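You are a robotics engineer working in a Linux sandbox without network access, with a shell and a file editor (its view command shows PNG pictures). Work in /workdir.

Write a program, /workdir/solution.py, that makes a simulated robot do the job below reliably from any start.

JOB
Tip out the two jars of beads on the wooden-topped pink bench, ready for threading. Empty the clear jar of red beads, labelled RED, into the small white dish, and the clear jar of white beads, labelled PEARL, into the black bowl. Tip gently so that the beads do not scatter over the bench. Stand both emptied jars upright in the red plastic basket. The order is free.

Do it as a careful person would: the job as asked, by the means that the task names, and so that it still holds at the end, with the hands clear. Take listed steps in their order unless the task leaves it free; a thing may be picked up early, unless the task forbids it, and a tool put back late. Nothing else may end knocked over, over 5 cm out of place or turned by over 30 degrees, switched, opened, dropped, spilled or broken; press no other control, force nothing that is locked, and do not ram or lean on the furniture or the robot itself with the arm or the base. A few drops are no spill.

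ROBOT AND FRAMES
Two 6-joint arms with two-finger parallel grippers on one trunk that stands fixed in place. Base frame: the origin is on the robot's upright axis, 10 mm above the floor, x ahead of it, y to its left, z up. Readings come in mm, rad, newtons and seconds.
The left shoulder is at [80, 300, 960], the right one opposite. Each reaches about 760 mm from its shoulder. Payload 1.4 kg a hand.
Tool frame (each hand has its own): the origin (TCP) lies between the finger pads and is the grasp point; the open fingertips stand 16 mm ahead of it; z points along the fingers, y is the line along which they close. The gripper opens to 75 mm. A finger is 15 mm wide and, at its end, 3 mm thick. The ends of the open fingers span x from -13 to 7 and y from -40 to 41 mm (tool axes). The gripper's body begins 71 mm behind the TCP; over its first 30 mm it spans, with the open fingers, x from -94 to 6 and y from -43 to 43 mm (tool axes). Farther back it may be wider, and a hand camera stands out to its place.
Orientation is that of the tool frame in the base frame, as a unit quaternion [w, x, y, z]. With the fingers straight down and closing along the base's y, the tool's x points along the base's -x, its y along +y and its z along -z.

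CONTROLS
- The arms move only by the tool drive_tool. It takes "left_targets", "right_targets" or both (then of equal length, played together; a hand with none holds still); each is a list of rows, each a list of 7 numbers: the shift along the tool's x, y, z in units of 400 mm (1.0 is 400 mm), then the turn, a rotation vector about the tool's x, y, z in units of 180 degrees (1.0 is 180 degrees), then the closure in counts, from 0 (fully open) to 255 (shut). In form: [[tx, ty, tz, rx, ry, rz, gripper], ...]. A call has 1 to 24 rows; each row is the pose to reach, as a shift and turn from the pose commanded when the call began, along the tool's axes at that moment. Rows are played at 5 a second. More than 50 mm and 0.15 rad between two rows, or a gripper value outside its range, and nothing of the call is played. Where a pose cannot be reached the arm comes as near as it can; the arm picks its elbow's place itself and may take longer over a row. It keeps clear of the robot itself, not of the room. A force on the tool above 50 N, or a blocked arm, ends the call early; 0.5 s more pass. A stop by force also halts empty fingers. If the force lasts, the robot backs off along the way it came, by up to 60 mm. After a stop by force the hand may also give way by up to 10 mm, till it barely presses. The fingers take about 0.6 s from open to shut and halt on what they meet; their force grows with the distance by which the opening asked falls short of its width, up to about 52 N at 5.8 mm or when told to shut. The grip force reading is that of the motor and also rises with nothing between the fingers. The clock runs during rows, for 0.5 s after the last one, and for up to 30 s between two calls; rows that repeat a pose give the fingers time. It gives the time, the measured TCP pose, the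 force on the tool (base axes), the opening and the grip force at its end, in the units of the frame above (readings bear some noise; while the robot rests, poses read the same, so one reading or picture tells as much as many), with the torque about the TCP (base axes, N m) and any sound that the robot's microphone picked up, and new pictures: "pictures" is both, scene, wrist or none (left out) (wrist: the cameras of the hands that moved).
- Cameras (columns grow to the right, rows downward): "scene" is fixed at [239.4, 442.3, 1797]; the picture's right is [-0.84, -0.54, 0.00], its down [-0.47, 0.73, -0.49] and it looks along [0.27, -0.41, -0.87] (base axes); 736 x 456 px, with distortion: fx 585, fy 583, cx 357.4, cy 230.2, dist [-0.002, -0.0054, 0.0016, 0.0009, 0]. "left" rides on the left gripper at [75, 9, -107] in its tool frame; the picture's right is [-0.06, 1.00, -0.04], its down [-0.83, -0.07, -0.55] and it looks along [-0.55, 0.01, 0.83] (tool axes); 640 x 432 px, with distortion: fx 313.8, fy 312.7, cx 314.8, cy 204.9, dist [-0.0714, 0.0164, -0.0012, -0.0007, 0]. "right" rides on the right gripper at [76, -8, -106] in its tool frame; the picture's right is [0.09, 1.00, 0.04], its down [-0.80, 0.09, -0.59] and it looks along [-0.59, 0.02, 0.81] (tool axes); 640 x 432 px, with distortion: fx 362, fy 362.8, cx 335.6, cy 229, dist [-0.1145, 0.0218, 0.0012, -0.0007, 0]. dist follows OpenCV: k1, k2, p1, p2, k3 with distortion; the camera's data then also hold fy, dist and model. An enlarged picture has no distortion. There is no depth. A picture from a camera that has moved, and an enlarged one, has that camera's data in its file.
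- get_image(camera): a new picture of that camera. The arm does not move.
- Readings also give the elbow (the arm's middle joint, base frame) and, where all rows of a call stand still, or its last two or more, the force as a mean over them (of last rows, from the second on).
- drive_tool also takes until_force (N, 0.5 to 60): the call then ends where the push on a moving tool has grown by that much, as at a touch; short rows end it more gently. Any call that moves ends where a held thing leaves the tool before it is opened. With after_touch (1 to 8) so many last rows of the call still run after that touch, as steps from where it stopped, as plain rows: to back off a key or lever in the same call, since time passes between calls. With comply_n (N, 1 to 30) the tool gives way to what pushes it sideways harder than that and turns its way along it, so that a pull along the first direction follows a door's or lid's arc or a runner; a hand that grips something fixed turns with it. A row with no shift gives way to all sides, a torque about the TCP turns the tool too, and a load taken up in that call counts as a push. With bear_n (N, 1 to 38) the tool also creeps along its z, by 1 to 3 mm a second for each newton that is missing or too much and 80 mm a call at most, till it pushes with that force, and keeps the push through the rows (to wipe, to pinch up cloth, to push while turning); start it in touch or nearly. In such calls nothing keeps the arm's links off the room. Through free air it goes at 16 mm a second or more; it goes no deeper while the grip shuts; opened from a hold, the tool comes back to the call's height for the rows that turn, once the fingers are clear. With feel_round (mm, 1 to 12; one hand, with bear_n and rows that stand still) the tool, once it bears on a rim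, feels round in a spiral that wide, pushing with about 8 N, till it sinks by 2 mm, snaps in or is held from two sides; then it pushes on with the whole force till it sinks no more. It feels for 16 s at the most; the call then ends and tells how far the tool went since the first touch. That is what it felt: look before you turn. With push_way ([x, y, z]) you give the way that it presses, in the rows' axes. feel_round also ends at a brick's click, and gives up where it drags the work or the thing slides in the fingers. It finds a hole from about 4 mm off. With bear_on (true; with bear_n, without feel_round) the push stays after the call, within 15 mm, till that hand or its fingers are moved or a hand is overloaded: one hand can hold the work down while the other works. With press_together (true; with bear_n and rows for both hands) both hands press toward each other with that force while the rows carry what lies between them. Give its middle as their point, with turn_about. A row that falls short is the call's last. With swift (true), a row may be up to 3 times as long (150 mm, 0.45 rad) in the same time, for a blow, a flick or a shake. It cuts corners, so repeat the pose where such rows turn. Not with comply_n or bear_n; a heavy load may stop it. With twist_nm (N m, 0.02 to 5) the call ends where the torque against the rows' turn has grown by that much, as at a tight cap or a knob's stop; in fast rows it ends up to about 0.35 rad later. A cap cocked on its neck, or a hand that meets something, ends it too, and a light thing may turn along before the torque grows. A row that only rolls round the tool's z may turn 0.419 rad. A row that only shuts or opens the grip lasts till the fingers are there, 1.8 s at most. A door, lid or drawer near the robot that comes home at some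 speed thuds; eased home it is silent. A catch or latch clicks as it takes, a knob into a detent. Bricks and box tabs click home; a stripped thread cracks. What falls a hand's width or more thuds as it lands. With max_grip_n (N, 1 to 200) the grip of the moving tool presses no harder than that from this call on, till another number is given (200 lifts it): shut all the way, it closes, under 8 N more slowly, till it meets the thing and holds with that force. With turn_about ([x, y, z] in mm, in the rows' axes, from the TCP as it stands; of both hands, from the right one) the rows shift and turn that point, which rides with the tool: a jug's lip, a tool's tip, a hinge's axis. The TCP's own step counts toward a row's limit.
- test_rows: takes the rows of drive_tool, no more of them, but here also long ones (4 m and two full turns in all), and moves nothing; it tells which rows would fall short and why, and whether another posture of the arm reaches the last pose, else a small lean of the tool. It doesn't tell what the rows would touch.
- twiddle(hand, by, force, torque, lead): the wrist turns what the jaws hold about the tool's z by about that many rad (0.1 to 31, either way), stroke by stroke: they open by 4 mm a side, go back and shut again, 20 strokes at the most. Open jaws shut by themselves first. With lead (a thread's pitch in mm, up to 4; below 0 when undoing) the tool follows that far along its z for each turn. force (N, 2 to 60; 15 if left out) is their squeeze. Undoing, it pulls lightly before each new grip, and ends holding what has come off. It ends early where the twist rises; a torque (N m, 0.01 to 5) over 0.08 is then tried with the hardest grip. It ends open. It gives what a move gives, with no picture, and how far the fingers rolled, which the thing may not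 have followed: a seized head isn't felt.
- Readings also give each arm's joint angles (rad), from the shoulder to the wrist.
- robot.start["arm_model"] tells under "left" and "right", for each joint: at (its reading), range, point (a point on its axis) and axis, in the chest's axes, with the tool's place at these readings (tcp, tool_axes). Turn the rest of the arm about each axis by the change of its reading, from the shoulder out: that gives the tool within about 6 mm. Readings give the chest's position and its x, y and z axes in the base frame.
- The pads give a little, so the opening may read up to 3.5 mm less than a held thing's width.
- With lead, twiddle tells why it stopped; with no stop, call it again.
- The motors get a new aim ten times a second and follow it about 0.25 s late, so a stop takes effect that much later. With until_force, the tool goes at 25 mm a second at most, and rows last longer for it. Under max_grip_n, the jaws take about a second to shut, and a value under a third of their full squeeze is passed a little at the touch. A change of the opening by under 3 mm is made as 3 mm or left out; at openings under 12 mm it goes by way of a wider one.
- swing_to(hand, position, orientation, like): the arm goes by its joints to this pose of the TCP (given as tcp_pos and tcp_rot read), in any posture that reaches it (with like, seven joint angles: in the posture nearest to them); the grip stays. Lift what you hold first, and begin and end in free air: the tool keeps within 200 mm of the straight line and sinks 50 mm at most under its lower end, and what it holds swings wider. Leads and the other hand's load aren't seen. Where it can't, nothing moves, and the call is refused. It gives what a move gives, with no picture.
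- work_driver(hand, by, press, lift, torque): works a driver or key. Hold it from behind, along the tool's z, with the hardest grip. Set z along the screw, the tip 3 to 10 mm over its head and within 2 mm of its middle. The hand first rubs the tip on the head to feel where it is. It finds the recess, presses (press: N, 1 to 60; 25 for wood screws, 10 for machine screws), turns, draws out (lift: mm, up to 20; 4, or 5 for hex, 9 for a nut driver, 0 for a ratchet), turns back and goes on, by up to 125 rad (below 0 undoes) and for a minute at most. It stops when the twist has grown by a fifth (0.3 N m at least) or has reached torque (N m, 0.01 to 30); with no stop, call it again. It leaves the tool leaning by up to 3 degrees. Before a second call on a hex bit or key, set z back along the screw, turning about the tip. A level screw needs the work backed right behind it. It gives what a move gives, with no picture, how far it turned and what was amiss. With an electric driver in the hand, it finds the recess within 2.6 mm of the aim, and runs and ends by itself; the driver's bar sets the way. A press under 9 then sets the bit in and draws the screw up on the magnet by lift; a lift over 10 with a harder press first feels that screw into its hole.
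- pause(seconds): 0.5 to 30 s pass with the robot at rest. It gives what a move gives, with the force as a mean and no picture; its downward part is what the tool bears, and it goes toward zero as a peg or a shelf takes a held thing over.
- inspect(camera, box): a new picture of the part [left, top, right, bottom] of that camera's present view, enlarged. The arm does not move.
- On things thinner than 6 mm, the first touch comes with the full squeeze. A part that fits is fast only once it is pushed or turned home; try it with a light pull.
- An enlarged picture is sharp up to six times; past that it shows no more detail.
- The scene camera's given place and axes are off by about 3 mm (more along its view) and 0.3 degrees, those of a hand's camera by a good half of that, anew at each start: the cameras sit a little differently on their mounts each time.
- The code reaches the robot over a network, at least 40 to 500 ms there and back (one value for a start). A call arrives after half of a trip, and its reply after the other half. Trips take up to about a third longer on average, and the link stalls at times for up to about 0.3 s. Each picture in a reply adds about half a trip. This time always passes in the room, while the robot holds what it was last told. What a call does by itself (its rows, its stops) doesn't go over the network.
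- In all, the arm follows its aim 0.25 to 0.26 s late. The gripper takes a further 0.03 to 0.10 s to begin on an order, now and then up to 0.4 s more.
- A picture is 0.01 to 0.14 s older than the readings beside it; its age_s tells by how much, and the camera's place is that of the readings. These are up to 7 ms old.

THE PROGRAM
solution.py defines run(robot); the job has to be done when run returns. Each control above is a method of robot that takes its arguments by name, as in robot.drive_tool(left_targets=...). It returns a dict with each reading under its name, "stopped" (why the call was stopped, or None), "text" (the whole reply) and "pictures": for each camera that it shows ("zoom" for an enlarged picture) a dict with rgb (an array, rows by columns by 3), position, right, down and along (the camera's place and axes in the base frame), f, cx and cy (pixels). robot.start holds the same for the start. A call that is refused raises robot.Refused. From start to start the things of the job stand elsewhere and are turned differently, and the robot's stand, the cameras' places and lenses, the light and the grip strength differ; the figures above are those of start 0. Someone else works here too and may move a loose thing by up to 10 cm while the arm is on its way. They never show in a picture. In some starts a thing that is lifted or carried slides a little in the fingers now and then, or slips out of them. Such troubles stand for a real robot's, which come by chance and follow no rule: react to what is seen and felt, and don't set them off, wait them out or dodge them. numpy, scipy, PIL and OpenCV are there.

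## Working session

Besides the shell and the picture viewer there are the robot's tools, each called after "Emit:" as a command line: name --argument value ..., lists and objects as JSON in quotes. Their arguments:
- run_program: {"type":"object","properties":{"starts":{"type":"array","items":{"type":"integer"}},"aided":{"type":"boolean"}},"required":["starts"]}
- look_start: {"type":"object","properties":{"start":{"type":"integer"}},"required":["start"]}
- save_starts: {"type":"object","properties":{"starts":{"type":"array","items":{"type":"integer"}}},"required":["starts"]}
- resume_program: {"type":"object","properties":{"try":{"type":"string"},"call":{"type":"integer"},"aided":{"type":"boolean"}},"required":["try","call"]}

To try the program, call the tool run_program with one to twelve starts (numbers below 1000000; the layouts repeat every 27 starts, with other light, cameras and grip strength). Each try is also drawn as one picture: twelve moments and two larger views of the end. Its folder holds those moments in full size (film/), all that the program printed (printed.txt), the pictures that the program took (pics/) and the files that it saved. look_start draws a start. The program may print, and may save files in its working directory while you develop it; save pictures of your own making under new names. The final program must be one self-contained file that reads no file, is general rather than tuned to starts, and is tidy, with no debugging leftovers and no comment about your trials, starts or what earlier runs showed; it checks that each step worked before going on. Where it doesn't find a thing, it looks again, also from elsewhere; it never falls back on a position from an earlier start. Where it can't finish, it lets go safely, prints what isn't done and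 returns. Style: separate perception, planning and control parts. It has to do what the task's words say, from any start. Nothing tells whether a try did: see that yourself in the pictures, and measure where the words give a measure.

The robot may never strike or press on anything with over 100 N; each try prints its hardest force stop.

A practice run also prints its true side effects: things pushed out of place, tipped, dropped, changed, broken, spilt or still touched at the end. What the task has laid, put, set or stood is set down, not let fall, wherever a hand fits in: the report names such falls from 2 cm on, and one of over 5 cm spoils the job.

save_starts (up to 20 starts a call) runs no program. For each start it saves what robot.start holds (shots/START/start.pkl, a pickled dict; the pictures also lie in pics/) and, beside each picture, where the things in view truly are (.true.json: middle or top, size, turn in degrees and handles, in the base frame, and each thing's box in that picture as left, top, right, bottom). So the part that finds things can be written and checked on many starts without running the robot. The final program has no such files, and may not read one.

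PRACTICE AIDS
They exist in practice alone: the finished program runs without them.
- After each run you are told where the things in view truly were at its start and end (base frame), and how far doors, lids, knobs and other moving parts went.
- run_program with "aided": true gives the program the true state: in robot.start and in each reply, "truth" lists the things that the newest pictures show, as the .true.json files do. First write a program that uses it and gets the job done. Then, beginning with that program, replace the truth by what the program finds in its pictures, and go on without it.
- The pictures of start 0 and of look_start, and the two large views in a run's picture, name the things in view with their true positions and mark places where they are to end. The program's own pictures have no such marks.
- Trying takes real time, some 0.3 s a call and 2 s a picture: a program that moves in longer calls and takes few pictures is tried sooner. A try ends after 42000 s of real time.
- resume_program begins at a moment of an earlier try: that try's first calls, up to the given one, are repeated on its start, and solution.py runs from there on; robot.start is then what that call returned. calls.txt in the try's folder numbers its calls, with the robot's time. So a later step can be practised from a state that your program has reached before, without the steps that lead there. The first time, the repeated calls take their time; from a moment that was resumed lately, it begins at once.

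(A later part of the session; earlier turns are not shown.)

Emit:
run_program --starts '[109,110,111,112,114,115,116,117,118,119,120,121]' --aided true

```text
start 109: the program ran to its end; ended at 375 s after 186 calls; force stops 0; side effects: none; picture: runs/010_start109/film.png
truly, at the start (base frame, mm): red bead jar middle [784.0, 110.0, 900.0], turned 145.0 degrees; bead dish middle [373.0, 198.0, 870.0], turned 110.0 degrees; narrow red basket top [406.0, -67.0, 854.0], turned -83.0 degrees; pearl bead jar middle [729.0, 224.0, 900.0], turned -170.0 degrees; tint bowl middle [502.0, 202.0, 877.0], turned -21.0 degrees; bead spoon middle [550.0, 305.0, 857.0], turned -180.0 degrees; lace roll middle [435.0, -366.0, 864.0], turned 133.0 degrees; plastic basket middle [406.0, -67.0, 880.0], turned -83.0 degrees; empty spool middle [447.0, -515.0, 877.0], turned -175.0 degrees; spool winder switch middle [615.0, -173.0, 902.0], slid to -0.0 (shut 0.0, open 2.0); shampoo bottle middle [639.0, 66.0, 947.0], turned 54.0 degrees; lace meter zero key middle [587.0, -514.0, 912.0], slid to -0.0 (shut 0.0, open 2.0); lace bench second upper drawer middle [500.0, -337.0, 584.0], slid to 0.0 (shut 0.0, open 340.0); thread spool winder middle [655.0, -114.0, 951.0], turned -85.0 degrees; spool winder spindle middle [689.0, -161.0, 910.0], turned to -0.0 degrees (shut 0.0, open 360.0)
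truly, at the end (base frame, mm): red bead jar middle [353.0, -54.0, 904.0], turned 175.0 degrees; bead dish middle [373.0, 198.0, 870.0], turned 110.0 degrees; narrow red basket top [406.0, -67.0, 854.0], turned -83.0 degrees; pearl bead jar middle [472.0, -66.0, 904.0], turned 157.0 degrees; tint bowl middle [488.0, 193.0, 877.0], turned -34.0 degrees; lace roll middle [435.0, -366.0, 864.0], turned 133.0 degrees; plastic basket middle [406.0, -67.0, 880.0], turned -83.0 degrees; empty spool middle [447.0, -515.0, 877.0], turned -175.0 degrees; bead spoon middle [550.0, 305.0, 857.0], turned -180.0 degrees; empty spool middle [451.0, -565.0, 877.0], turned -175.0 degrees
truly, parts that move: spool winder switch slides from 0 (shut) to 2 (open) mm: -0 at the start, -0 to -0 on the way, -0 at the end; lace meter zero key slides from 0 (shut) to 2 (open) mm: -0 at the start, -0 to -0 on the way, -0 at the end; lace bench second upper drawer slides from 0 (shut) to 340 (open) mm: 0 at the start, 0 to 0 on the way, 0 at the end; spool winder spindle turns from 0 (shut) to 360 (open) degrees: -0 at the start, -0 to -0 on the way, -0 at the end; orange sequins drawer slides from 0 (shut) to 115 (open) mm: 0 at the start, 0 to 0 on the way, 0 at the end; white sequins drawer slides from 0 (shut) to 115 (open) mm: 0 at the start, 0 to 0 on the way, 0 at the end; rose sequins drawer slides from 0 (shut) to 115 (open) mm: 0 at the start, 0 to 0 on the way, 0 at the end; purple sequins drawer slides from 0 (shut) to 115 (open) mm: 0 at the start, 0 to 0 on the way, 0 at the end

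start 110: the program did not end by itself; ended at 63 s after 35 calls; force stops 0; side effects: none; picture: runs/010_start110/film.png
truly, at the start (base frame, mm): red bead jar middle [804.0, 231.0, 893.0], turned -154.0 degrees; bead dish middle [447.0, 229.0, 863.0], turned 92.0 degrees; narrow red basket top [385.0, -97.0, 847.0], turned 14.0 degrees; pearl bead jar middle [744.0, 167.0, 893.0], turned -85.0 degrees; tint bowl middle [576.0, 207.0, 871.0], turned 128.0 degrees; lace roll middle [396.0, -356.0, 858.0], turned 136.0 degrees; empty spool middle [371.0, -477.0, 870.0], turned 175.0 degrees; plastic basket middle [385.0, -97.0, 871.0], turned 14.0 degrees; empty spool middle [366.0, -527.0, 870.0], turned 175.0 degrees; lace meter zero key middle [509.0, -502.0, 905.0], slid to -0.0 (shut 0.0, open 2.0); bead spoon middle [621.0, 308.0, 850.0], turned 160.0 degrees; spool winder switch middle [599.0, -172.0, 895.0], slid to -0.0 (shut 0.0, open 2.0); lace bench second upper drawer middle [457.0, -312.0, 577.0], slid to 0.0 (shut 0.0, open 340.0); thread cone middle [352.0, -686.0, 906.0], turned 175.0 degrees; thread spool winder middle [649.0, -121.0, 944.0], turned -95.0 degrees; spool winder spindle middle [675.0, -173.0, 903.0], turned to -0.0 degrees (shut 0.0, open 360.0)
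truly, at the end (base frame, mm): red bead jar middle [804.0, 231.0, 893.0], turned -154.0 degrees; bead dish middle [447.0, 229.0, 863.0], turned 92.0 degrees; narrow red basket top [385.0, -97.0, 847.0], turned 14.0 degrees; pearl bead jar middle [744.0, 167.0, 893.0], turned -85.0 degrees; tint bowl middle [576.0, 207.0, 871.0], turned 128.0 degrees; plastic basket middle [385.0, -97.0, 871.0], turned 14.0 degrees; spool winder switch middle [599.0, -172.0, 895.0], slid to -0.0 (shut 0.0, open 2.0); talc tin middle [660.0, 34.0, 928.0], turned -93.0 degrees; spool winder spindle middle [675.0, -173.0, 903.0], turned to -0.0 degrees (shut 0.0, open 360.0); thread spool winder middle [649.0, -121.0, 944.0], turned -95.0 degrees; gold sequins drawer middle [834.0, -174.0, 1189.0], slid to 0.0 (shut 0.0, open 115.0); teal sequins drawer middle [834.0, -174.0, 1267.0], slid to 0.0 (shut 0.0, open 115.0); black sequins drawer middle [844.0, -62.0, 1189.0], slid to 0.0 (shut 0.0, open 115.0); blue sequins drawer middle [844.0, -62.0, 1267.0], slid to -0.0 (shut 0.0, open 115.0); silver sequins drawer middle [823.0, -285.0, 1189.0], slid to -0.0 (shut 0.0, open 115.0); red sequins drawer middle [834.0, -174.0, 1345.0], slid to 0.0 (shut 0.0, open 115.0)
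truly, parts that move: lace meter zero key slides from 0 (shut) to 2 (open) mm: -0 at the start, -0 to -0 on the way, -0 at the end; spool winder switch slides from 0 (shut) to 2 (open) mm: -0 at the start, -0 to -0 on the way, -0 at the end; lace bench second upper drawer slides from 0 (shut) to 340 (open) mm: 0 at the start, 0 to 0 on the way, 0 at the end; spool winder spindle turns from 0 (shut) to 360 (open) degrees: -0 at the start, -0 to -0 on the way, -0 at the end; lace winder crank turns from 0 (shut) to 360 (open) degrees: 0 at the start, 0 to 0 on the way, 0 at the end; red sequins drawer slides from 0 (shut) to 115 (open) mm: 0 at the start, 0 to 0 on the way, 0 at the end; silver sequins drawer slides from 0 (shut) to 115 (open) mm: -0 at the start, -0 to -0 on the way, -0 at the end; cream sequins drawer slides from 0 (shut) to 115 (open) mm: 0 at the start, 0 to 0 on the way, 0 at the end

start 111: the program ran to its end; ended at 299 s after 151 calls; force stops 0; side effects: none; picture: runs/010_start111/film.png
truly, at the start (base frame, mm): red bead jar middle [768.0, 100.0, 905.0], turned -106.0 degrees; bead dish middle [390.0, 171.0, 875.0], turned 82.0 degrees; narrow red basket top [429.0, -239.0, 859.0], turned -168.0 degrees; pearl bead jar middle [726.0, -22.0, 905.0], turned 26.0 degrees; tint bowl middle [378.0, 8.0, 882.0], turned 164.0 degrees; plastic basket middle [429.0, -239.0, 885.0], turned -168.0 degrees; spool winder switch middle [599.0, -289.0, 907.0], slid to -0.0 (shut 0.0, open 2.0); bead spoon middle [541.0, 150.0, 862.0], turned -144.0 degrees; lace roll middle [421.0, -535.0, 869.0], turned -153.0 degrees; thread spool winder middle [643.0, -233.0, 956.0], turned -89.0 degrees; spool winder spindle middle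 [674.0, -282.0, 915.0], turned to -0.0 degrees (shut 0.0, open 360.0); talc tin middle [591.0, 72.0, 940.0], turned 89.0 degrees; lace bench second upper drawer middle [473.0, -444.0, 589.0], slid to 0.0 (shut 0.0, open 340.0); empty spool middle [469.0, -644.0, 884.0], turned -122.0 degrees; lace meter zero key middle [547.0, -627.0, 917.0], slid to -0.0 (shut 0.0, open 2.0); broad bangle middle [128.0, 615.0, 863.0], turned -179.0 degrees
truly, at the end (base frame, mm): red bead jar middle [444.0, -170.0, 909.0], turned -131.0 degrees; bead dish middle [390.0, 171.0, 875.0], turned 82.0 degrees; narrow red basket top [442.0, -246.0, 859.0], turned -167.0 degrees; pearl bead jar middle [449.0, -294.0, 909.0], turned 31.0 degrees; tint bowl middle [378.0, 8.0, 882.0], turned 164.0 degrees; plastic basket middle [442.0, -246.0, 885.0], turned -167.0 degrees; lace roll middle [421.0, -535.0, 869.0], turned -153.0 degrees; bead spoon middle [541.0, 150.0, 862.0], turned -144.0 degrees; spool winder switch middle [599.0, -289.0, 907.0], slid to -0.0 (shut 0.0, open 2.0)
truly, parts that move: spool winder switch slides from 0 (shut) to 2 (open) mm: -0 at the start, -0 to -0 on the way, -0 at the end; spool winder spindle turns from 0 (shut) to 360 (open) degrees: -0 at the start, -0 to -0 on the way, -0 at the end; lace bench second upper drawer slides from 0 (shut) to 340 (open) mm: 0 at the start, 0 to 0 on the way, 0 at the end; lace meter zero key slides from 0 (shut) to 2 (open) mm: -0 at the start, -0 to -0 on the way, -0 at the end; silver sequins drawer slides from 0 (shut) to 115 (open) mm: 0 at the start, 0 to 0 on the way, 0 at the end; cream sequins drawer slides from 0 (shut) to 115 (open) mm: 0 at the start, 0 to 0 on the way, 0 at the end; green sequins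 drawer slides from 0 (shut) to 115 (open) mm: 0 at the start, 0 to 0 on the way, 0 at the end; white sequins drawer slides from 0 (shut) to 115 (open) mm: 0 at the start, 0 to 0 on the way, 0 at the end

start 112: the program ran to its end; ended at 271 s after 137 calls; force stops 0; side effects: none; picture: runs/010_start112/film.png
truly, at the start (base frame, mm): red bead jar middle [562.0, 268.0, 896.0], turned -107.0 degrees; bead dish middle [401.0, 313.0, 866.0], turned 9.0 degrees; narrow red basket top [426.0, -97.0, 850.0], turned -85.0 degrees; pearl bead jar middle [794.0, 271.0, 896.0], turned 85.0 degrees; tint bowl middle [405.0, 123.0, 874.0], turned -174.0 degrees; lace roll middle [412.0, -329.0, 860.0], turned 129.0 degrees; bead spoon middle [540.0, 351.0, 853.0], turned 162.0 degrees; empty spool middle [400.0, -442.0, 873.0], turned 179.0 degrees; empty spool middle [399.0, -492.0, 873.0], turned 179.0 degrees; plastic basket middle [426.0, -97.0, 874.0], turned -85.0 degrees; card core middle [388.0, -562.0, 872.0], turned 179.0 degrees; lace meter zero key middle [540.0, -456.0, 908.0], slid to -0.0 (shut 0.0, open 2.0); perfume box middle [674.0, 112.0, 908.0], turned 19.0 degrees; spool winder switch middle [606.0, -120.0, 898.0], slid to -0.0 (shut 0.0, open 2.0); lace bench second upper drawer middle [474.0, -270.0, 580.0], slid to 0.0 (shut 0.0, open 340.0); thread cone middle [397.0, -652.0, 901.0], turned 179.0 degrees
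truly, at the end (base frame, mm): red bead jar middle [482.0, -96.0, 900.0], turned -171.0 degrees; bead dish middle [401.0, 313.0, 866.0], turned 9.0 degrees; narrow red basket top [426.0, -97.0, 850.0], turned -85.0 degrees; pearl bead jar middle [360.0, -80.0, 900.0], turned 30.0 degrees; tint bowl middle [405.0, 123.0, 874.0], turned -174.0 degrees; lace roll middle [412.0, -329.0, 860.0], turned 129.0 degrees; empty spool middle [400.0, -442.0, 873.0], turned 179.0 degrees; empty spool middle [399.0, -492.0, 873.0], turned 179.0 degrees; plastic basket middle [426.0, -97.0, 874.0], turned -85.0 degrees; card core middle [388.0, -562.0, 872.0], turned 179.0 degrees; bead spoon middle [540.0, 351.0, 853.0], turned 162.0 degrees; lace meter zero key middle [540.0, -456.0, 908.0], slid to -0.0 (shut 0.0, open 2.0)
truly, parts that move: lace meter zero key slides from 0 (shut) to 2 (open) mm: -0 at the start, -0 to -0 on the way, -0 at the end; spool winder switch slides from 0 (shut) to 2 (open) mm: -0 at the start, -0 to -0 on the way, -0 at the end; lace bench second upper drawer slides from 0 (shut) to 340 (open) mm: 0 at the start, 0 to 0 on the way, 0 at the end; lace winder crank turns from 0 (shut) to 360 (open) degrees: 0 at the start, 0 to 0 on the way, 0 at the end; orange sequins drawer slides from 0 (shut) to 115 (open) mm: -0 at the start, -0 to -0 on the way, -0 at the end; rose sequins drawer slides from 0 (shut) to 115 (open) mm: -0 at the start, -0 to -0 on the way, -0 at the end; white sequins drawer slides from 0 (shut) to 115 (open) mm: 0 at the start, 0 to 0 on the way, 0 at the end; spool winder spindle turns from 0 (shut) to 360 (open) degrees: -0 at the start, -0 to -0 on the way, -0 at the end

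start 114: the program ran to its end; ended at 57 s after 28 calls; force stops 0; side effects: none; picture: runs/010_start114/film.png
truly, at the start (base frame, mm): red bead jar middle [689.0, 180.0, 906.0], turned 119.0 degrees; bead dish middle [574.0, 109.0, 876.0], turned -137.0 degrees; narrow red basket top [439.0, -254.0, 860.0], turned 4.0 degrees; pearl bead jar middle [734.0, 53.0, 906.0], turned 114.0 degrees; tint bowl middle [405.0, 182.0, 883.0], turned 6.0 degrees; plastic basket middle [439.0, -254.0, 886.0], turned 4.0 degrees; bead spoon middle [576.0, 262.0, 863.0], turned -151.0 degrees; lace roll middle [486.0, -466.0, 870.0], turned -165.0 degrees; spool winder switch middle [652.0, -207.0, 908.0], slid to -0.0 (shut 0.0, open 2.0); empty spool middle [540.0, -567.0, 884.0], turned -171.0 degrees; empty spool middle [492.0, -601.0, 884.0], turned -174.0 degrees; thread spool winder middle [691.0, -148.0, 957.0], turned -84.0 degrees; lace bench second upper drawer middle [539.0, -372.0, 590.0], slid to 0.0 (shut 0.0, open 340.0); lace meter zero key middle [627.0, -549.0, 918.0], slid to -0.0 (shut 0.0, open 2.0); spool winder spindle middle [726.0, -195.0, 916.0], turned to -0.0 degrees (shut 0.0, open 360.0); card core middle [489.0, -672.0, 884.0], turned -174.0 degrees
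truly, at the end (base frame, mm): red bead jar middle [689.0, 180.0, 906.0], turned 119.0 degrees; bead dish middle [574.0, 109.0, 876.0], turned -137.0 degrees; narrow red basket top [439.0, -254.0, 860.0], turned 4.0 degrees; pearl bead jar middle [734.0, 53.0, 906.0], turned 114.0 degrees; tint bowl middle [405.0, 182.0, 883.0], turned 6.0 degrees; bead spoon middle [576.0, 262.0, 863.0], turned -151.0 degrees
truly, parts that move: spool winder switch slides from 0 (shut) to 2 (open) mm: -0 at the start, -0 to -0 on the way, -0 at the end; lace bench second upper drawer slides from 0 (shut) to 340 (open) mm: 0 at the start, 0 to 0 on the way, 0 at the end; lace meter zero key slides from 0 (shut) to 2 (open) mm: -0 at the start, -0 to -0 on the way, -0 at the end; spool winder spindle turns from 0 (shut) to 360 (open) degrees: -0 at the start, -0 to -0 on the way, -0 at the end
CRASH ^^^^^
  File "solution.py", line 1287, in _run
    self._play(self._commands(angles))
    ~~~~~~~~~~^^^^^^^^^^^^^^^^^^^^^^^^
  File "solution.py", line 1254, in _play
    raise StepFailed(f"the {self.hand} arm stopped: {reason}")
<run_path>.StepFailed: the right arm stopped: a pose was out of reach

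start 115: the program did not end by itself; ended at 261 s after 117 calls; force stops 0; side effects: none; picture: runs/010_start115/film.png
truly, at the start (base frame, mm): red bead jar middle [758.0, 148.0, 897.0], turned -154.0 degrees; bead dish middle [396.0, 139.0, 868.0], turned -148.0 degrees; narrow red basket top [443.0, -258.0, 851.0], turned -161.0 degrees; pearl bead jar middle [642.0, -13.0, 897.0], turned 145.0 degrees; tint bowl middle [515.0, 7.0, 875.0], turned -99.0 degrees; plastic basket middle [443.0, -258.0, 877.0], turned -161.0 degrees; lace roll middle [434.0, -492.0, 861.0], turned 151.0 degrees; spool winder switch middle [609.0, -278.0, 899.0], slid to -0.0 (shut 0.0, open 2.0); bead spoon middle [571.0, 129.0, 855.0], turned 133.0 degrees; thread spool winder middle [654.0, -222.0, 949.0], turned -89.0 degrees; spool winder spindle middle [684.0, -272.0, 908.0], turned to -0.0 degrees (shut 0.0, open 360.0); lace bench second upper drawer middle [482.0, -432.0, 581.0], slid to 0.0 (shut 0.0, open 340.0); lace meter zero key middle [554.0, -616.0, 909.0], slid to -0.0 (shut 0.0, open 2.0); empty spool middle [414.0, -656.0, 877.0], turned -179.0 degrees; card core middle [405.0, -726.0, 874.0], turned -179.0 degrees; thread spool winder cord middle [843.0, -267.0, 868.0]
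truly, at the end (base frame, mm): red bead jar middle [465.0, -210.0, 901.0], turned 157.0 degrees; bead dish middle [396.0, 139.0, 868.0], turned -148.0 degrees; pearl bead jar middle [642.0, -13.0, 897.0], turned 145.0 degrees; tint bowl middle [515.0, 7.0, 875.0], turned -99.0 degrees; bead spoon middle [571.0, 129.0, 855.0], turned 133.0 degrees; cleanser box middle [854.0, 18.0, 933.0], turned -107.0 degrees; orange sequins drawer middle [838.0, 80.0, 1194.0], slid to 0.0 (shut 0.0, open 115.0); plastic basket middle [443.0, -258.0, 877.0], turned -161.0 degrees; bangle set middle [813.0, -114.0, 913.0], turned -98.0 degrees; white sequins drawer middle [839.0, -32.0, 1194.0], slid to 0.0 (shut 0.0, open 115.0); thread spool winder middle [654.0, -222.0, 949.0], turned -89.0 degrees; rose sequins drawer middle [838.0, 80.0, 1272.0], slid to 0.0 (shut 0.0, open 115.0); lace roll middle [434.0, -492.0, 861.0], turned 151.0 degrees; purple sequins drawer middle [839.0, -32.0, 1272.0], slid to 0.0 (shut 0.0, open 115.0); spool winder switch middle [609.0, -278.0, 899.0], slid to -0.0 (shut 0.0, open 2.0); black sequins drawer middle [841.0, -144.0, 1194.0], slid to 0.0 (shut 0.0, open 115.0)
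truly, parts that move: spool winder switch slides from 0 (shut) to 2 (open) mm: -0 at the start, -0 to -0 on the way, -0 at the end; spool winder spindle turns from 0 (shut) to 360 (open) degrees: -0 at the start, -0 to -0 on the way, -0 at the end; lace bench second upper drawer slides from 0 (shut) to 340 (open) mm: 0 at the start, 0 to 0 on the way, 0 at the end; lace meter zero key slides from 0 (shut) to 2 (open) mm: -0 at the start, -0 to -0 on the way, -0 at the end; white sequins drawer slides from 0 (shut) to 115 (open) mm: 0 at the start, 0 to 0 on the way, 0 at the end; green sequins drawer slides from 0 (shut) to 115 (open) mm: 0 at the start, 0 to 0 on the way, 0 at the end; silver sequins drawer slides from 0 (shut) to 115 (open) mm: 0 at the start, 0 to 0 on the way, 0 at the end; teal sequins drawer slides from 0 (shut) to 115 (open) mm: 0 at the start, 0 to 0 on the way, 0 at the end

start 116: the program ran to its end; ended at 263 s after 140 calls; force stops 0; side effects: none; picture: runs/010_start116/film.png
truly, at the start (base frame, mm): red bead jar middle [742.0, 107.0, 907.0], turned -1.0 degrees; bead dish middle [424.0, 128.0, 877.0], turned -113.0 degrees; narrow red basket top [474.0, -228.0, 861.0], turned -17.0 degrees; pearl bead jar middle [717.0, -71.0, 907.0], turned 84.0 degrees; tint bowl middle [533.0, 11.0, 885.0], turned -27.0 degrees; plastic basket middle [474.0, -228.0, 887.0], turned -17.0 degrees; lace roll middle [393.0, -480.0, 873.0], turned -136.0 degrees; bead spoon middle [584.0, 95.0, 864.0], turned 146.0 degrees; spool winder switch middle [619.0, -329.0, 909.0], slid to -0.0 (shut 0.0, open 2.0); empty spool middle [367.0, -627.0, 884.0], turned 162.0 degrees; broad bangle middle [224.0, 611.0, 866.0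], turned 177.0 degrees; thread spool winder middle [667.0, -277.0, 959.0], turned -93.0 degrees; lace bench second upper drawer middle [480.0, -473.0, 591.0], slid to 0.0 (shut 0.0, open 340.0); spool winder spindle middle [694.0, -329.0, 918.0], turned to -0.0 degrees (shut 0.0, open 360.0); empty spool middle [397.0, -692.0, 884.0], turned 177.0 degrees; lace meter zero key middle [539.0, -662.0, 919.0], slid to -0.0 (shut 0.0, open 2.0)
truly, at the end (base frame, mm): red bead jar middle [424.0, -277.0, 911.0], turned -42.0 degrees; bead dish middle [424.0, 128.0, 877.0], turned -113.0 degrees; narrow red basket top [474.0, -228.0, 861.0], turned -17.0 degrees; pearl bead jar middle [458.0, -161.0, 911.0], turned 84.0 degrees; tint bowl middle [533.0, 11.0, 885.0], turned -27.0 degrees; lace roll middle [393.0, -480.0, 873.0], turned -136.0 degrees; plastic basket middle [474.0, -228.0, 887.0], turned -17.0 degrees; broad bangle middle [224.0, 611.0, 866.0], turned 177.0 degrees; empty spool middle [367.0, -627.0, 884.0], turned 162.0 degrees; polishing rouge bar middle [76.0, 650.0, 870.0], turned -13.0 degrees
truly, parts that move: spool winder switch slides from 0 (shut) to 2 (open) mm: -0 at the start, -0 to -0 on the way, -0 at the end; lace bench second upper drawer slides from 0 (shut) to 340 (open) mm: 0 at the start, 0 to 0 on the way, 0 at the end; spool winder spindle turns from 0 (shut) to 360 (open) degrees: -0 at the start, -0 to -0 on the way, -0 at the end; lace meter zero key slides from 0 (shut) to 2 (open) mm: -0 at the start, -0 to -0 on the way, -0 at the end; black sequins drawer slides from 0 (shut) to 115 (open) mm: 0 at the start, 0 to 0 on the way, 0 at the end; gold sequins drawer slides from 0 (shut) to 115 (open) mm: 0 at the start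, 0 to 0 on the way, 0 at the end; cream sequins drawer slides from 0 (shut) to 115 (open) mm: 0 at the start, 0 to 0 on the way, 0 at the end; orange sequins drawer slides from 0 (shut) to 115 (open) mm: 0 at the start, 0 to 0 on the way, 0 at the end

start 117: the program did not end by itself; ended at 72 s after 38 calls; force stops 0; side effects: none; picture: runs/010_start117/film.png
truly, at the start (base frame, mm): red bead jar middle [614.0, 55.0, 907.0], turned 139.0 degrees; bead dish middle [419.0, 239.0, 877.0], turned 120.0 degrees; narrow red basket top [461.0, -172.0, 861.0], turned 179.0 degrees; pearl bead jar middle [816.0, 161.0, 907.0], turned -12.0 degrees; tint bowl middle [506.0, 72.0, 884.0], turned -68.0 degrees; lace roll middle [451.0, -421.0, 870.0], turned -166.0 degrees; plastic basket middle [461.0, -172.0, 887.0], turned 179.0 degrees; bead spoon middle [613.0, 216.0, 864.0], turned 155.0 degrees; spool winder switch middle [635.0, -214.0, 909.0], slid to -0.0 (shut 0.0, open 2.0); thread spool winder middle [682.0, -160.0, 958.0], turned -91.0 degrees; lace bench second upper drawer middle [502.0, -363.0, 591.0], slid to 0.0 (shut 0.0, open 340.0); spool winder spindle middle [710.0, -211.0, 917.0], turned to -0.0 degrees (shut 0.0, open 360.0); face wash tube middle [743.0, 30.0, 933.0], turned 40.0 degrees
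truly, at the end (base frame, mm): red bead jar middle [614.0, 55.0, 907.0], turned 139.0 degrees; bead dish middle [419.0, 239.0, 877.0], turned 120.0 degrees; narrow red basket top [461.0, -172.0, 861.0], turned 179.0 degrees; pearl bead jar middle [816.0, 161.0, 907.0], turned -12.0 degrees; tint bowl middle [506.0, 72.0, 884.0], turned -68.0 degrees; plastic basket middle [461.0, -172.0, 887.0], turned 179.0 degrees; spool winder switch middle [635.0, -214.0, 909.0], slid to -0.0 (shut 0.0, open 2.0); bead spoon middle [613.0, 216.0, 864.0], turned 155.0 degrees
truly, parts that move: spool winder switch slides from 0 (shut) to 2 (open) mm: -0 at the start, -0 to -0 on the way, -0 at the end; lace bench second upper drawer slides from 0 (shut) to 340 (open) mm: 0 at the start, 0 to 0 on the way, 0 at the end; spool winder spindle turns from 0 (shut) to 360 (open) degrees: -0 at the start, -0 to -0 on the way, -0 at the end; silver sequins drawer slides from 0 (shut) to 115 (open) mm: 0 at the start, 0 to 0 on the way, 0 at the end; green sequins drawer slides from 0 (shut) to 115 (open) mm: 0 at the start, 0 to 0 on the way, 0 at the end; cream sequins drawer slides from 0 (shut) to 115 (open) mm: 0 at the start, 0 to 0 on the way, 0 at the end; gold sequins drawer slides from 0 (shut) to 115 (open) mm: 0 at the start, 0 to 0 on the way, 0 at the end

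start 118: the program ran to its end; ended at 398 s after 194 calls; force stops 0; side effects: none; picture: runs/010_start118/film.png
truly, at the start (base frame, mm): red bead jar middle [816.0, 160.0, 908.0], turned 149.0 degrees; bead dish middle [446.0, 156.0, 878.0], turned 8.0 degrees; narrow red basket top [521.0, -290.0, 862.0], turned 177.0 degrees; pearl bead jar middle [718.0, 24.0, 908.0], turned 175.0 degrees; tint bowl middle [479.0, -54.0, 886.0], turned -141.0 degrees; plastic basket middle [521.0, -290.0, 888.0], turned 177.0 degrees; lace roll middle [463.0, -503.0, 873.0], turned -158.0 degrees; bangle set middle [578.0, 77.0, 913.0], turned 93.0 degrees; bead spoon middle [671.0, 149.0, 865.0], turned 174.0 degrees; empty spool middle [471.0, -610.0, 885.0], turned 151.0 degrees; spool winder switch middle [660.0, -311.0, 910.0], slid to -0.0 (shut 0.0, open 2.0); lace bench second upper drawer middle [526.0, -460.0, 592.0], slid to 0.0 (shut 0.0, open 340.0); thread spool winder middle [706.0, -257.0, 959.0], turned -92.0 degrees; empty spool middle [450.0, -680.0, 885.0], turned 178.0 degrees; spool winder spindle middle [735.0, -308.0, 919.0], turned to -0.0 degrees (shut 0.0, open 360.0)
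truly, at the end (base frame, mm): red bead jar middle [581.0, -228.0, 912.0], turned 125.0 degrees; bead dish middle [446.0, 156.0, 878.0], turned 8.0 degrees; narrow red basket top [529.0, -288.0, 862.0], turned 176.0 degrees; pearl bead jar middle [514.0, -205.0, 912.0], turned 125.0 degrees; tint bowl middle [479.0, -54.0, 886.0], turned -141.0 degrees; plastic basket middle [529.0, -288.0, 888.0], turned 176.0 degrees; lace roll middle [463.0, -503.0, 873.0], turned -158.0 degrees
truly, parts that move: spool winder switch slides from 0 (shut) to 2 (open) mm: -0 at the start, -0 to -0 on the way, -0 at the end; lace bench second upper drawer slides from 0 (shut) to 340 (open) mm: 0 at the start, 0 to 0 on the way, 0 at the end; spool winder spindle turns from 0 (shut) to 360 (open) degrees: -0 at the start, -0 to -0 on the way, -0 at the end; lace meter zero key slides from 0 (shut) to 2 (open) mm: -0 at the start, -0 to -0 on the way, -0 at the end; white sequins drawer slides from 0 (shut) to 115 (open) mm: 0 at the start, 0 to 0 on the way, 0 at the end; orange sequins drawer slides from 0 (shut) to 115 (open) mm: 0 at the start, 0 to 0 on the way, 0 at the end; purple sequins drawer slides from 0 (shut) to 115 (open) mm: 0 at the start, 0 to 0 on the way, 0 at the end; rose sequins drawer slides from 0 (shut) to 115 (open) mm: 0 at the start, 0 to 0 on the way, 0 at the end

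start 119: the program ran to its end; ended at 334 s after 163 calls; force stops 0; side effects: none; picture: runs/010_start119/film.png
truly, at the start (base frame, mm): red bead jar middle [821.0, 286.0, 897.0], turned 160.0 degrees; bead dish middle [512.0, 17.0, 867.0], turned 89.0 degrees; narrow red basket top [512.0, -204.0, 851.0], turned -161.0 degrees; pearl bead jar middle [605.0, 87.0, 897.0], turned 58.0 degrees; tint bowl middle [462.0, 152.0, 874.0], turned 104.0 degrees; bead spoon middle [622.0, 242.0, 854.0], turned -166.0 degrees; plastic basket middle [512.0, -204.0, 877.0], turned -161.0 degrees; lace roll middle [499.0, -437.0, 861.0], turned 178.0 degrees; empty spool middle [531.0, -529.0, 873.0], turned 146.0 degrees; spool winder switch middle [667.0, -220.0, 899.0], slid to -0.0 (shut 0.0, open 2.0); lace bench second upper drawer middle [553.0, -385.0, 581.0], slid to 0.0 (shut 0.0, open 340.0); thread spool winder middle [706.0, -161.0, 948.0], turned -84.0 degrees; broad bangle middle [127.0, 645.0, 855.0], turned -174.0 degrees; spool winder spindle middle [741.0, -208.0, 907.0], turned to -0.0 degrees (shut 0.0, open 360.0)
truly, at the end (base frame, mm): red bead jar middle [482.0, -232.0, 901.0], turned 133.0 degrees; bead dish middle [512.0, 17.0, 867.0], turned 89.0 degrees; narrow red basket top [513.0, -205.0, 851.0], turned -162.0 degrees; pearl bead jar middle [518.0, -125.0, 901.0], turned 70.0 degrees; tint bowl middle [462.0, 152.0, 874.0], turned 104.0 degrees; plastic basket middle [513.0, -205.0, 877.0], turned -162.0 degrees; lace roll middle [499.0, -437.0, 861.0], turned 178.0 degrees; broad bangle middle [127.0, 645.0, 855.0], turned -174.0 degrees; empty spool middle [531.0, -529.0, 873.0], turned 146.0 degrees
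truly, parts that move: spool winder switch slides from 0 (shut) to 2 (open) mm: -0 at the start, -0 to -0 on the way, -0 at the end; lace bench second upper drawer slides from 0 (shut) to 340 (open) mm: 0 at the start, 0 to 0 on the way, 0 at the end; spool winder spindle turns from 0 (shut) to 360 (open) degrees: -0 at the start, -0 to -0 on the way, -0 at the end; orange sequins drawer slides from 0 (shut) to 115 (open) mm: 0 at the start, 0 to 0 on the way, 0 at the end; lace meter zero key slides from 0 (shut) to 2 (open) mm: -0 at the start, -0 to -0 on the way, -0 at the end; gold sequins drawer slides from 0 (shut) to 115 (open) mm: 0 at the start, 0 to 0 on the way, 0 at the end; silver sequins drawer slides from 0 (shut) to 115 (open) mm: 0 at the start, 0 to 0 on the way, 0 at the end; teal sequins drawer slides from 0 (shut) to 115 (open) mm: 0 at the start, 0 to 0 on the way, 0 at the end

start 120: the program did not end by itself; ended at 178 s after 76 calls; force stops 0; side effects: loose beads is still touched; picture: runs/010_start120/film.png
truly, at the start (base frame, mm): red bead jar middle [686.0, 173.0, 897.0], turned -36.0 degrees; bead dish middle [361.0, 186.0, 867.0], turned -145.0 degrees; narrow red basket top [437.0, -61.0, 851.0], turned 95.0 degrees; pearl bead jar middle [782.0, 292.0, 897.0], turned 133.0 degrees; tint bowl middle [514.0, 167.0, 875.0], turned 86.0 degrees; lace roll middle [454.0, -370.0, 862.0], turned 134.0 degrees; bead spoon middle [555.0, 294.0, 854.0], turned 173.0 degrees; empty spool middle [473.0, -522.0, 875.0], turned -174.0 degrees; plastic basket middle [437.0, -61.0, 877.0], turned 95.0 degrees; spool winder switch middle [636.0, -177.0, 899.0], slid to -0.0 (shut 0.0, open 2.0); empty spool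 middle [479.0, -572.0, 875.0], turned -174.0 degrees; lace meter zero key middle [614.0, -519.0, 909.0], slid to -0.0 (shut 0.0, open 2.0); lace bench second upper drawer middle [524.0, -343.0, 581.0], slid to 0.0 (shut 0.0, open 340.0); thread spool winder middle [675.0, -117.0, 948.0], turned -84.0 degrees; spool winder spindle middle [710.0, -164.0, 908.0], turned to -0.0 degrees (shut 0.0, open 360.0); card core middle [477.0, -642.0, 875.0], turned -174.0 degrees
truly, at the end (base frame, mm): red bead jar middle [463.0, -19.0, 1085.0], turned 13.0 degrees; bead dish middle [361.0, 186.0, 867.0], turned -145.0 degrees; narrow red basket top [437.0, -61.0, 851.0], turned 95.0 degrees; pearl bead jar middle [782.0, 292.0, 897.0], turned 133.0 degrees; tint bowl middle [514.0, 167.0, 875.0], turned 86.0 degrees; plastic basket middle [437.0, -61.0, 877.0], turned 95.0 degrees; spool winder switch middle [636.0, -177.0, 899.0], slid to -0.0 (shut 0.0, open 2.0); thread spool winder middle [675.0, -117.0, 948.0], turned -84.0 degrees; spool winder spindle middle [710.0, -164.0, 908.0], turned to -0.0 degrees (shut 0.0, open 360.0); lace roll middle [454.0, -370.0, 862.0], turned 134.0 degrees; shampoo bottle middle [817.0, 33.0, 936.0], turned -21.0 degrees; black sequins drawer middle [854.0, -21.0, 1194.0], slid to 0.0 (shut 0.0, open 115.0); white sequins drawer middle [841.0, 90.0, 1194.0], slid to 0.0 (shut 0.0, open 115.0); bead spoon middle [555.0, 294.0, 854.0], turned 173.0 degrees; blue sequins drawer middle [854.0, -21.0, 1272.0], slid to -0.0 (shut 0.0, open 115.0); purple sequins drawer middle [841.0, 90.0, 1272.0], slid to 0.0 (shut 0.0, open 115.0)
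truly, parts that move: spool winder switch slides from 0 (shut) to 2 (open) mm: -0 at the start, -0 to -0 on the way, -0 at the end; lace meter zero key slides from 0 (shut) to 2 (open) mm: -0 at the start, -0 to -0 on the way, -0 at the end; lace bench second upper drawer slides from 0 (shut) to 340 (open) mm: 0 at the start, 0 to 0 on the way, 0 at the end; spool winder spindle turns from 0 (shut) to 360 (open) degrees: -0 at the start, -0 to -0 on the way, -0 at the end; orange sequins drawer slides from 0 (shut) to 115 (open) mm: 0 at the start, 0 to 0 on the way, 0 at the end; white sequins drawer slides from 0 (shut) to 115 (open) mm: 0 at the start, 0 to 0 on the way, 0 at the end; rose sequins drawer slides from 0 (shut) to 115 (open) mm: 0 at the start, 0 to 0 on the way, 0 at the end; purple sequins drawer slides from 0 (shut) to 115 (open) mm: 0 at the start, 0 to 0 on the way, 0 at the end

start 121: the program ran to its end; ended at 383 s after 165 calls; force stops 0; side effects: none; picture: runs/010_start121/film.png
truly, at the start (base frame, mm): red bead jar middle [724.0, 246.0, 901.0], turned -83.0 degrees; bead dish middle [415.0, 88.0, 871.0], turned 170.0 degrees; narrow red basket top [389.0, -123.0, 855.0], turned -178.0 degrees; pearl bead jar middle [604.0, 47.0, 901.0], turned 108.0 degrees; tint bowl middle [385.0, 207.0, 879.0], turned 132.0 degrees; lace roll middle [398.0, -386.0, 866.0], turned 163.0 degrees; empty spool middle [384.0, -485.0, 878.0], turned 132.0 degrees; empty spool middle [419.0, -573.0, 878.0], turned -178.0 degrees; plastic basket middle [389.0, -123.0, 882.0], turned -178.0 degrees; bead spoon middle [591.0, 274.0, 858.0], turned 141.0 degrees; card core middle [411.0, -643.0, 878.0], turned -178.0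 degrees; lace meter zero key middle [558.0, -531.0, 913.0], slid to -0.0 (shut 0.0, open 2.0); lace bench second upper drawer middle [483.0, -348.0, 585.0], slid to 0.0 (shut 0.0, open 340.0); spool winder switch middle [608.0, -192.0, 903.0], slid to -0.0 (shut 0.0, open 2.0); thread cone middle [423.0, -733.0, 910.0], turned -178.0 degrees; lace winder crank middle [585.0, -683.0, 883.0], turned to 0.0 degrees (shut 0.0, open 360.0)
truly, at the end (base frame, mm): red bead jar middle [357.0, -59.0, 905.0], turned -118.0 degrees; bead dish middle [415.0, 88.0, 871.0], turned 170.0 degrees; narrow red basket top [396.0, -123.0, 855.0], turned -179.0 degrees; pearl bead jar middle [401.0, -219.0, 905.0], turned 126.0 degrees; tint bowl middle [385.0, 207.0, 879.0], turned 132.0 degrees; lace roll middle [398.0, -386.0, 866.0], turned 163.0 degrees; empty spool middle [384.0, -485.0, 878.0], turned 132.0 degrees; plastic basket middle [396.0, -123.0, 882.0], turned -179.0 degrees; empty spool middle [419.0, -573.0, 878.0], turned -178.0 degrees; bead spoon middle [591.0, 274.0, 858.0], turned 141.0 degrees; spool winder switch middle [608.0, -192.0, 903.0], slid to -0.0 (shut 0.0, open 2.0); lace meter zero key middle [558.0, -531.0, 913.0], slid to -0.0 (shut 0.0, open 2.0); card core middle [411.0, -643.0, 878.0], turned -178.0 degrees
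truly, parts that move: lace meter zero key slides from 0 (shut) to 2 (open) mm: -0 at the start, -0 to -0 on the way, -0 at the end; lace bench second upper drawer slides from 0 (shut) to 340 (open) mm: 0 at the start, 0 to 0 on the way, 0 at the end; spool winder switch slides from 0 (shut) to 2 (open) mm: -0 at the start, -0 to -0 on the way, -0 at the end; lace winder crank turns from 0 (shut) to 360 (open) degrees: 0 at the start, 0 to 0 on the way, 0 at the end; orange sequins drawer slides from 0 (shut) to 115 (open) mm: 0 at the start, 0 to 0 on the way, 0 at the end; white sequins drawer slides from 0 (shut) to 115 (open) mm: 0 at the start, 0 to 0 on the way, 0 at the end; rose sequins drawer slides from 0 (shut) to 115 (open) mm: 0 at the start, 0 to 0 on the way, 0 at the end; purple sequins drawer slides from 0 (shut) to 115 (open) mm: 0 at the start, 0 to 0 on the way, 0 at the end
```

```bash
cd /workdir; for s in 110 115 117 120; do echo == $s; ls runs/010_start$s | tr '\n' ' '; tail -3 runs/010_start$s/printed.txt; tail -3 runs/010_start$s/dbg.txt; tail -2 runs/010_start$s/calls.txt | cut -c1-200; done; free -m; dmesg 2>/dev/null | tail -5; cat /sys/fs/cgroup/memory.events /sys/fs/cgroup/memory.peak /sys/fs/cgroup/memory.max; df -h /workdir; du -sh runs
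```

```text
== 110
calls.txt dbg.txt film film.png pics printed.txt solution.py  114 jar 0.41 [812.6  226.89 830.87   0.  ]
 116 edges [0.31 0.2  0.61 0.15] 353.8637421922996 [-328.76  592.44]
 117 [('black bowl', array([577.62, 201.75, 835.67]), array([48.05,  4.47, 54.87])), ('white dish', array([447.95, 224.25, 835.67]), array([43.96,  7.76, 42.35])), ('red basket', array([ 378.57, -102.52,  835.67]), array([ 85.73, 122.39,  58.98])), ('PEARL jar', array([746.22, 160.41, 835.67]), array([34.26,  2.27, 97.68])), ('RED jar', array([806.81, 224.56, 835.67]), array([34.78,  0.52, 96.33]))] [np.float32(0.13327333), np.float32(0.023255508)]
34 62.5 s drive_tool
35 62.5 s get_image
== 115
calls.txt dbg.txt film film.png pics printed.txt snap00.pkl snap01.pkl snap02.pkl snap03.pkl snap04.pkl snap05.pkl snap06.pkl snap07.pkl snap08.pkl snap09.pkl snap10.pkl snap11.pkl snap12.pkl snap13.pkl snap14.pkl snap15.pkl snap16.pkl snap17.pkl snap18.pkl snap19.pkl snap20.pkl snap21.pkl solution.py  552   recheck red basket 0.82
 552   recheck PEARL jar 0.45
 552   recheck RED jar 0.87
116 260.2 s get_image
117 260.8 s get_image
== 117
calls.txt dbg.txt film film.png pics printed.txt solution.py  131 jar 0.51 [815.74 166.14 844.08   0.  ]
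 134 edges [0.6  0.43 0.71 0.11] 357.939451413868 [-353.34  580.87]
 136 [('black bowl', array([501.08,  72.19, 853.99]), array([48.77,  4.39, 54.2 ])), ('white dish', array([413.77, 239.9 , 853.99]), array([43.99,  5.74, 41.13])), ('red basket', array([ 455.18, -172.44,  853.99]), array([ 85.8 , 130.92,  58.42])), ('RED jar', array([610.32,  55.34, 853.99]), array([34.38,  2.83, 98.29])), ('PEARL jar', array([811.31, 160.99, 853.99]), array([34.27,  0.77, 95.39]))] [np.float32(0.18150075), np.float32(-0.004557153)]
37 71.7 s drive_tool
38 71.8 s get_image
== 120
calls.txt dbg.txt film film.png pics printed.txt snap00.pkl snap01.pkl snap02.pkl snap03.pkl snap04.pkl snap05.pkl snap06.pkl snap07.pkl snap08.pkl snap09.pkl solution.py  388      else 0.36 [-86.72  64.67   0.     0.  ]
 388   recheck red basket 0.83
 388   recheck PEARL jar 0.54
75 177.1 s get_image
76 177.5 s get_image
               total        used        free      shared  buff/cache   available
Mem:            3983         351        3410          13         444        3632
Swap:              0           0           0
Filesystem      Size  Used Avail Use% Mounted on
/dev/vda        252G  3.9G   78G   5% /
2.3G	runscat: /sys/fs/cgroup/memory.events: No such file or directory
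cat: /sys/fs/cgroup/memory.peak: No such file or directory
cat: /sys/fs/cgroup/memory.max: No such file or directory
```

```bash
cd /workdir && for s in 109 111 112 116 118 119 121; do echo == $s; grep -E "STEP|FAILED|STOP|grip|down" runs/010_start$s/dbg.txt | cut -c1-130; done; grep -A3 STOP runs/010_start114/dbg.txt | cut -c1-600
```

```text
== 109
 150 STEP 40 PEARL jar pick l 0.40 p20 h86 s0 r699 y-12 @742,235
 208   grip 69.4
 221 STEP 55 PEARL jar pour l 0.24 p20 h84 s0 [264.  18.][]
 333 STEP 75 PEARL jar stow l 0.04 p20 h84 s0 r560 y-12 @473,-55
 350 FAILED the white dish has been moved
 352 STEP 78 PEARL jar stow l 0.04 p20 h84 s0 r560 y-12 @473,-55
 380   down [3.9  0.08 4.61]
 394 STEP 91 RED jar pick l 2.29 p15 h88 s29 r774 y-12 @797,119
 409 FAILED the white dish has been moved
 413 STEP 94 RED jar pick l 1.98 p15 h88 s29 r774 y-12 @797,119
 438   grip 68.8
 448 STEP 104 RED jar set down l 1.24 p15 h89 s29 r627 y24 @656,160
 481   down [-0.55 -0.31 -7.69]
 497 STEP 113 RED jar pick l 0.53 p40 h86 s0 r626 y-24 @654,159
 520 FAILED the black bowl has been moved
 524 STEP 117 RED jar pick l 0.57 p40 h86 s0 r626 y-24 @654,159
 557   grip 70.4
 567 STEP 127 RED jar set down l 0.45 p40 h88 s-2 r555 y12 @567,116
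 617   down [ 0.62 -0.5  -1.4 ]
 634 STEP 141 RED jar pick l 0.28 p20 h86 s0 r556 y24 @567,115
 668   grip 69.4
 679 STEP 152 RED jar pour l 0.23 p20 h86 s-1 [ 72. -18.][]
 799 STEP 171 RED jar stow l 0.03 p20 h86 s-1 r462 y-12 @352,-39
 842   down [3.16 0.47 3.17]
== 111
 140 STEP 37 PEARL jar pick r 0.44 p20 h86 s0 r728 y-12 @724,-25
 175 FAILED the PEARL jar has been moved
 183 STEP 40 RED jar pick l 9.40 p15 h86 s0 r736 y0 @764,98
 232   grip 69.1
 242 STEP 55 RED jar pour l 0.68 p15 h85 s-1 [ 48. -18.][]
 288 FAILED the PEARL jar has been moved
 292 STEP 63 RED jar pour l 0.68 p15 h85 s-1 [ 48. -18.][]
 374 STEP 79 RED jar stow l 0.47 p15 h85 s-1 r614 y12 @442,-179
 414   down [ 3.02 -1.17 10.67]
 417 STOP t: 190.5
 418 FAILED the left arm stopped: a pose was out of reach
 422 STEP 91 RED jar stow l 0.47 p15 h85 s-1 r614 y12 @442,-179
 437   down [-0.54 -0.17 -6.21]
 450 STEP 101 PEARL jar pick r 0.43 p20 h86 s0 r728 y-12 @723,-24
 487   grip 70.1
 496 STEP 116 PEARL jar pour r 0.33 p20 h86 s-1 [132. -18.][]
 592 STEP 137 PEARL jar stow r 0.03 p20 h86 s-1 r386 y12 @435,-297
 631   down [ 6.82 -2.95 10.28]
== 112
 137 STEP 37 RED jar pick l 0.21 p30 h66 s0 r501 y24 @564,262
 197   grip 68.3
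 208 STEP 51 RED jar pour l 0.18 p30 h65 s-0 [96.  0.][]
 323 STEP 71 RED jar stow l 0.07 p30 h65 s-0 r581 y-36 @458,-134
 363 FAILED the red basket has been moved
 365 STEP 79 RED jar stow l 0.07 p30 h65 s-0 r564 y0 @473,-96
 397   down [3.07 0.09 2.42]
 412 STEP 91 PEARL jar pick l 0.36 p20 h86 s0 r734 y0 @797,265
 443   grip 70.6
 452 STEP 104 PEARL jar pour l 0.29 p20 h86 s-1 [240.  18.][]
 556 STEP 123 PEARL jar stow l 0.03 p20 h86 s-1 r473 y-12 @355,-81
 596   down [5.26 0.81 9.58]
== 116
 143 STEP 38 RED jar pick l 0.32 p20 h86 s0 r724 y0 @742,101
 193   grip 70.5
 202 STEP 52 RED jar pour l 0.25 p20 h84 s-1 [ 60. -18.][]
 308 STEP 74 RED jar stow l 0.08 p20 h84 s-1 r688 y0 @419,-277
 348   down [ 2.68 -0.7   6.08]
 360 STEP 88 PEARL jar pick r 1.24 p20 h76 s0 r701 y-24 @717,-78
 399   grip 70.2
 408 STEP 105 PEARL jar pour r 1.24 p20 h75 s-1 [120. -36.][]
 518 STEP 126 PEARL jar stow r 0.16 p20 h75 s-1 r421 y-24 @453,-167
 562   down [4.21 0.83 8.51]
== 118
 164 STEP 39 PEARL jar pick r 0.93 p15 h86 s0 r742 y12 @715,24
 212 FAILED the right hand cannot reach its aim
 218 STEP 49 RED jar pick l 1.14 p18 h88 s29 r765 y0 @812,160
 270   grip 66.5
 282 STEP 65 RED jar set down l 0.79 p18 h85 s28 r724 y0 @770,158
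 302   down [ 2.03 -1.12 -0.24]
 321 STEP 73 RED jar pick l 0.57 p20 h76 s0 r728 y0 @773,155
 353   grip 70.2
 363 STEP 83 RED jar pour l 0.42 p20 h77 s-1 [ 72. -18.][]
 493 STEP 103 RED jar stow l 0.31 p20 h77 s-1 r710 y12 @552,-215
 546   down [ 1.65 -0.97 -2.14]
 560 STEP 117 PEARL jar pick r 1.61 p15 h88 s10 r751 y12 @722,31
 591 FAILED the RED jar has been moved
 594 STEP 126 PEARL jar pick r 1.62 p15 h88 s10 r751 y12 @722,31
 618   grip 70.8
 625 STEP 137 PEARL jar set down r 1.43 p15 h88 s10 r732 y0 @722,-14
 646   down [ 1.23  0.29 -1.75]
 661 STEP 145 PEARL jar pick r 0.77 p20 h76 s0 r734 y0 @724,-12
 693   grip 68.5
 701 STEP 157 PEARL jar pour r 0.53 p20 h75 s-1 [120. -18.][]
 719 FAILED the RED jar has been moved
 721 STEP 160 PEARL jar pour r 0.53 p20 h75 s-1 [120. -18.][]
 836 STEP 179 PEARL jar stow r 0.17 p20 h75 s-1 r477 y-36 @518,-213
 892   down [2.61 2.26 3.91]
== 119
 163 STEP 39 PEARL jar pick l 0.36 p20 h86 s0 r607 y-36 @605,85
 225   grip 70.5
 236 STEP 53 PEARL jar pour l 0.26 p20 h84 s2 [252.  18.][]
 351 STEP 72 PEARL jar stow l 0.10 p20 h84 s2 r639 y0 @515,-123
 399   down [ 1.61 -0.54  3.36]
 417 STEP 88 RED jar pick l 3.38 p12 h88 s29 r783 y0 @820,284
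 452   grip 68.4
 461 STEP 101 RED jar set down l 2.21 p12 h89 s29 r735 y0 @770,240
 481   down [-0.57 -0.11 -6.74]
 502 STEP 109 RED jar pick l 1.18 p15 h86 s0 r735 y0 @770,240
 541   grip 69.6
 550 STEP 123 RED jar pour l 0.95 p15 h85 s1 [240.  36.][]
 662 STEP 144 RED jar stow l 0.37 p15 h85 s1 r697 y24 @484,-233
 688 FAILED the white dish has been moved
 692 STEP 148 RED jar stow l 0.37 p15 h85 s1 r697 y24 @484,-233
 730   down [ 0.29 -1.26 -0.85]
== 121
 162 STEP 37 PEARL jar pick l 0.35 p35 h66 s0 r598 y-36 @594,47
 230   grip 70.0
 243 STEP 51 PEARL jar pour l 0.34 p35 h65 s0 [84.  0.][]
 390 STEP 72 PEARL jar stow l 0.09 p35 h65 s0 r598 y-12 @381,-199
 448   down [1.42 0.27 1.07]
 466 STEP 87 RED jar pick l 2.00 p30 h86 s0 r662 y12 @713,246
 508   grip 70.4
 520 STEP 101 RED jar set down l 1.99 p30 h86 s-1 r604 y-24 @628,116
 559   down [2.36 0.21 3.44]
 580 STEP 114 RED jar pick r 1.82 p20 h76 s0 r705 y12 @631,113
 613 FAILED the RED jar has been moved
 618 STEP 119 RED jar pick r 1.84 p20 h76 s0 r704 y12 @620,126
 658   grip 70.0
 668 STEP 132 RED jar pour r 1.70 p20 h75 s-0 [144. -36.][]
 788 STEP 152 RED jar stow r 0.27 p20 h75 s-0 r369 y12 @342,-62
 836   down [ 7.52 -2.55 11.83]
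  99 STOP t: 56.2
left_tcp_pos: [217.0, 300.0, 1098.5]
left_tcp_rot: [0.413, 0.001, 0.911, -0.001]
left_wrist_force: [0.7, -0.3, 2.1]
```

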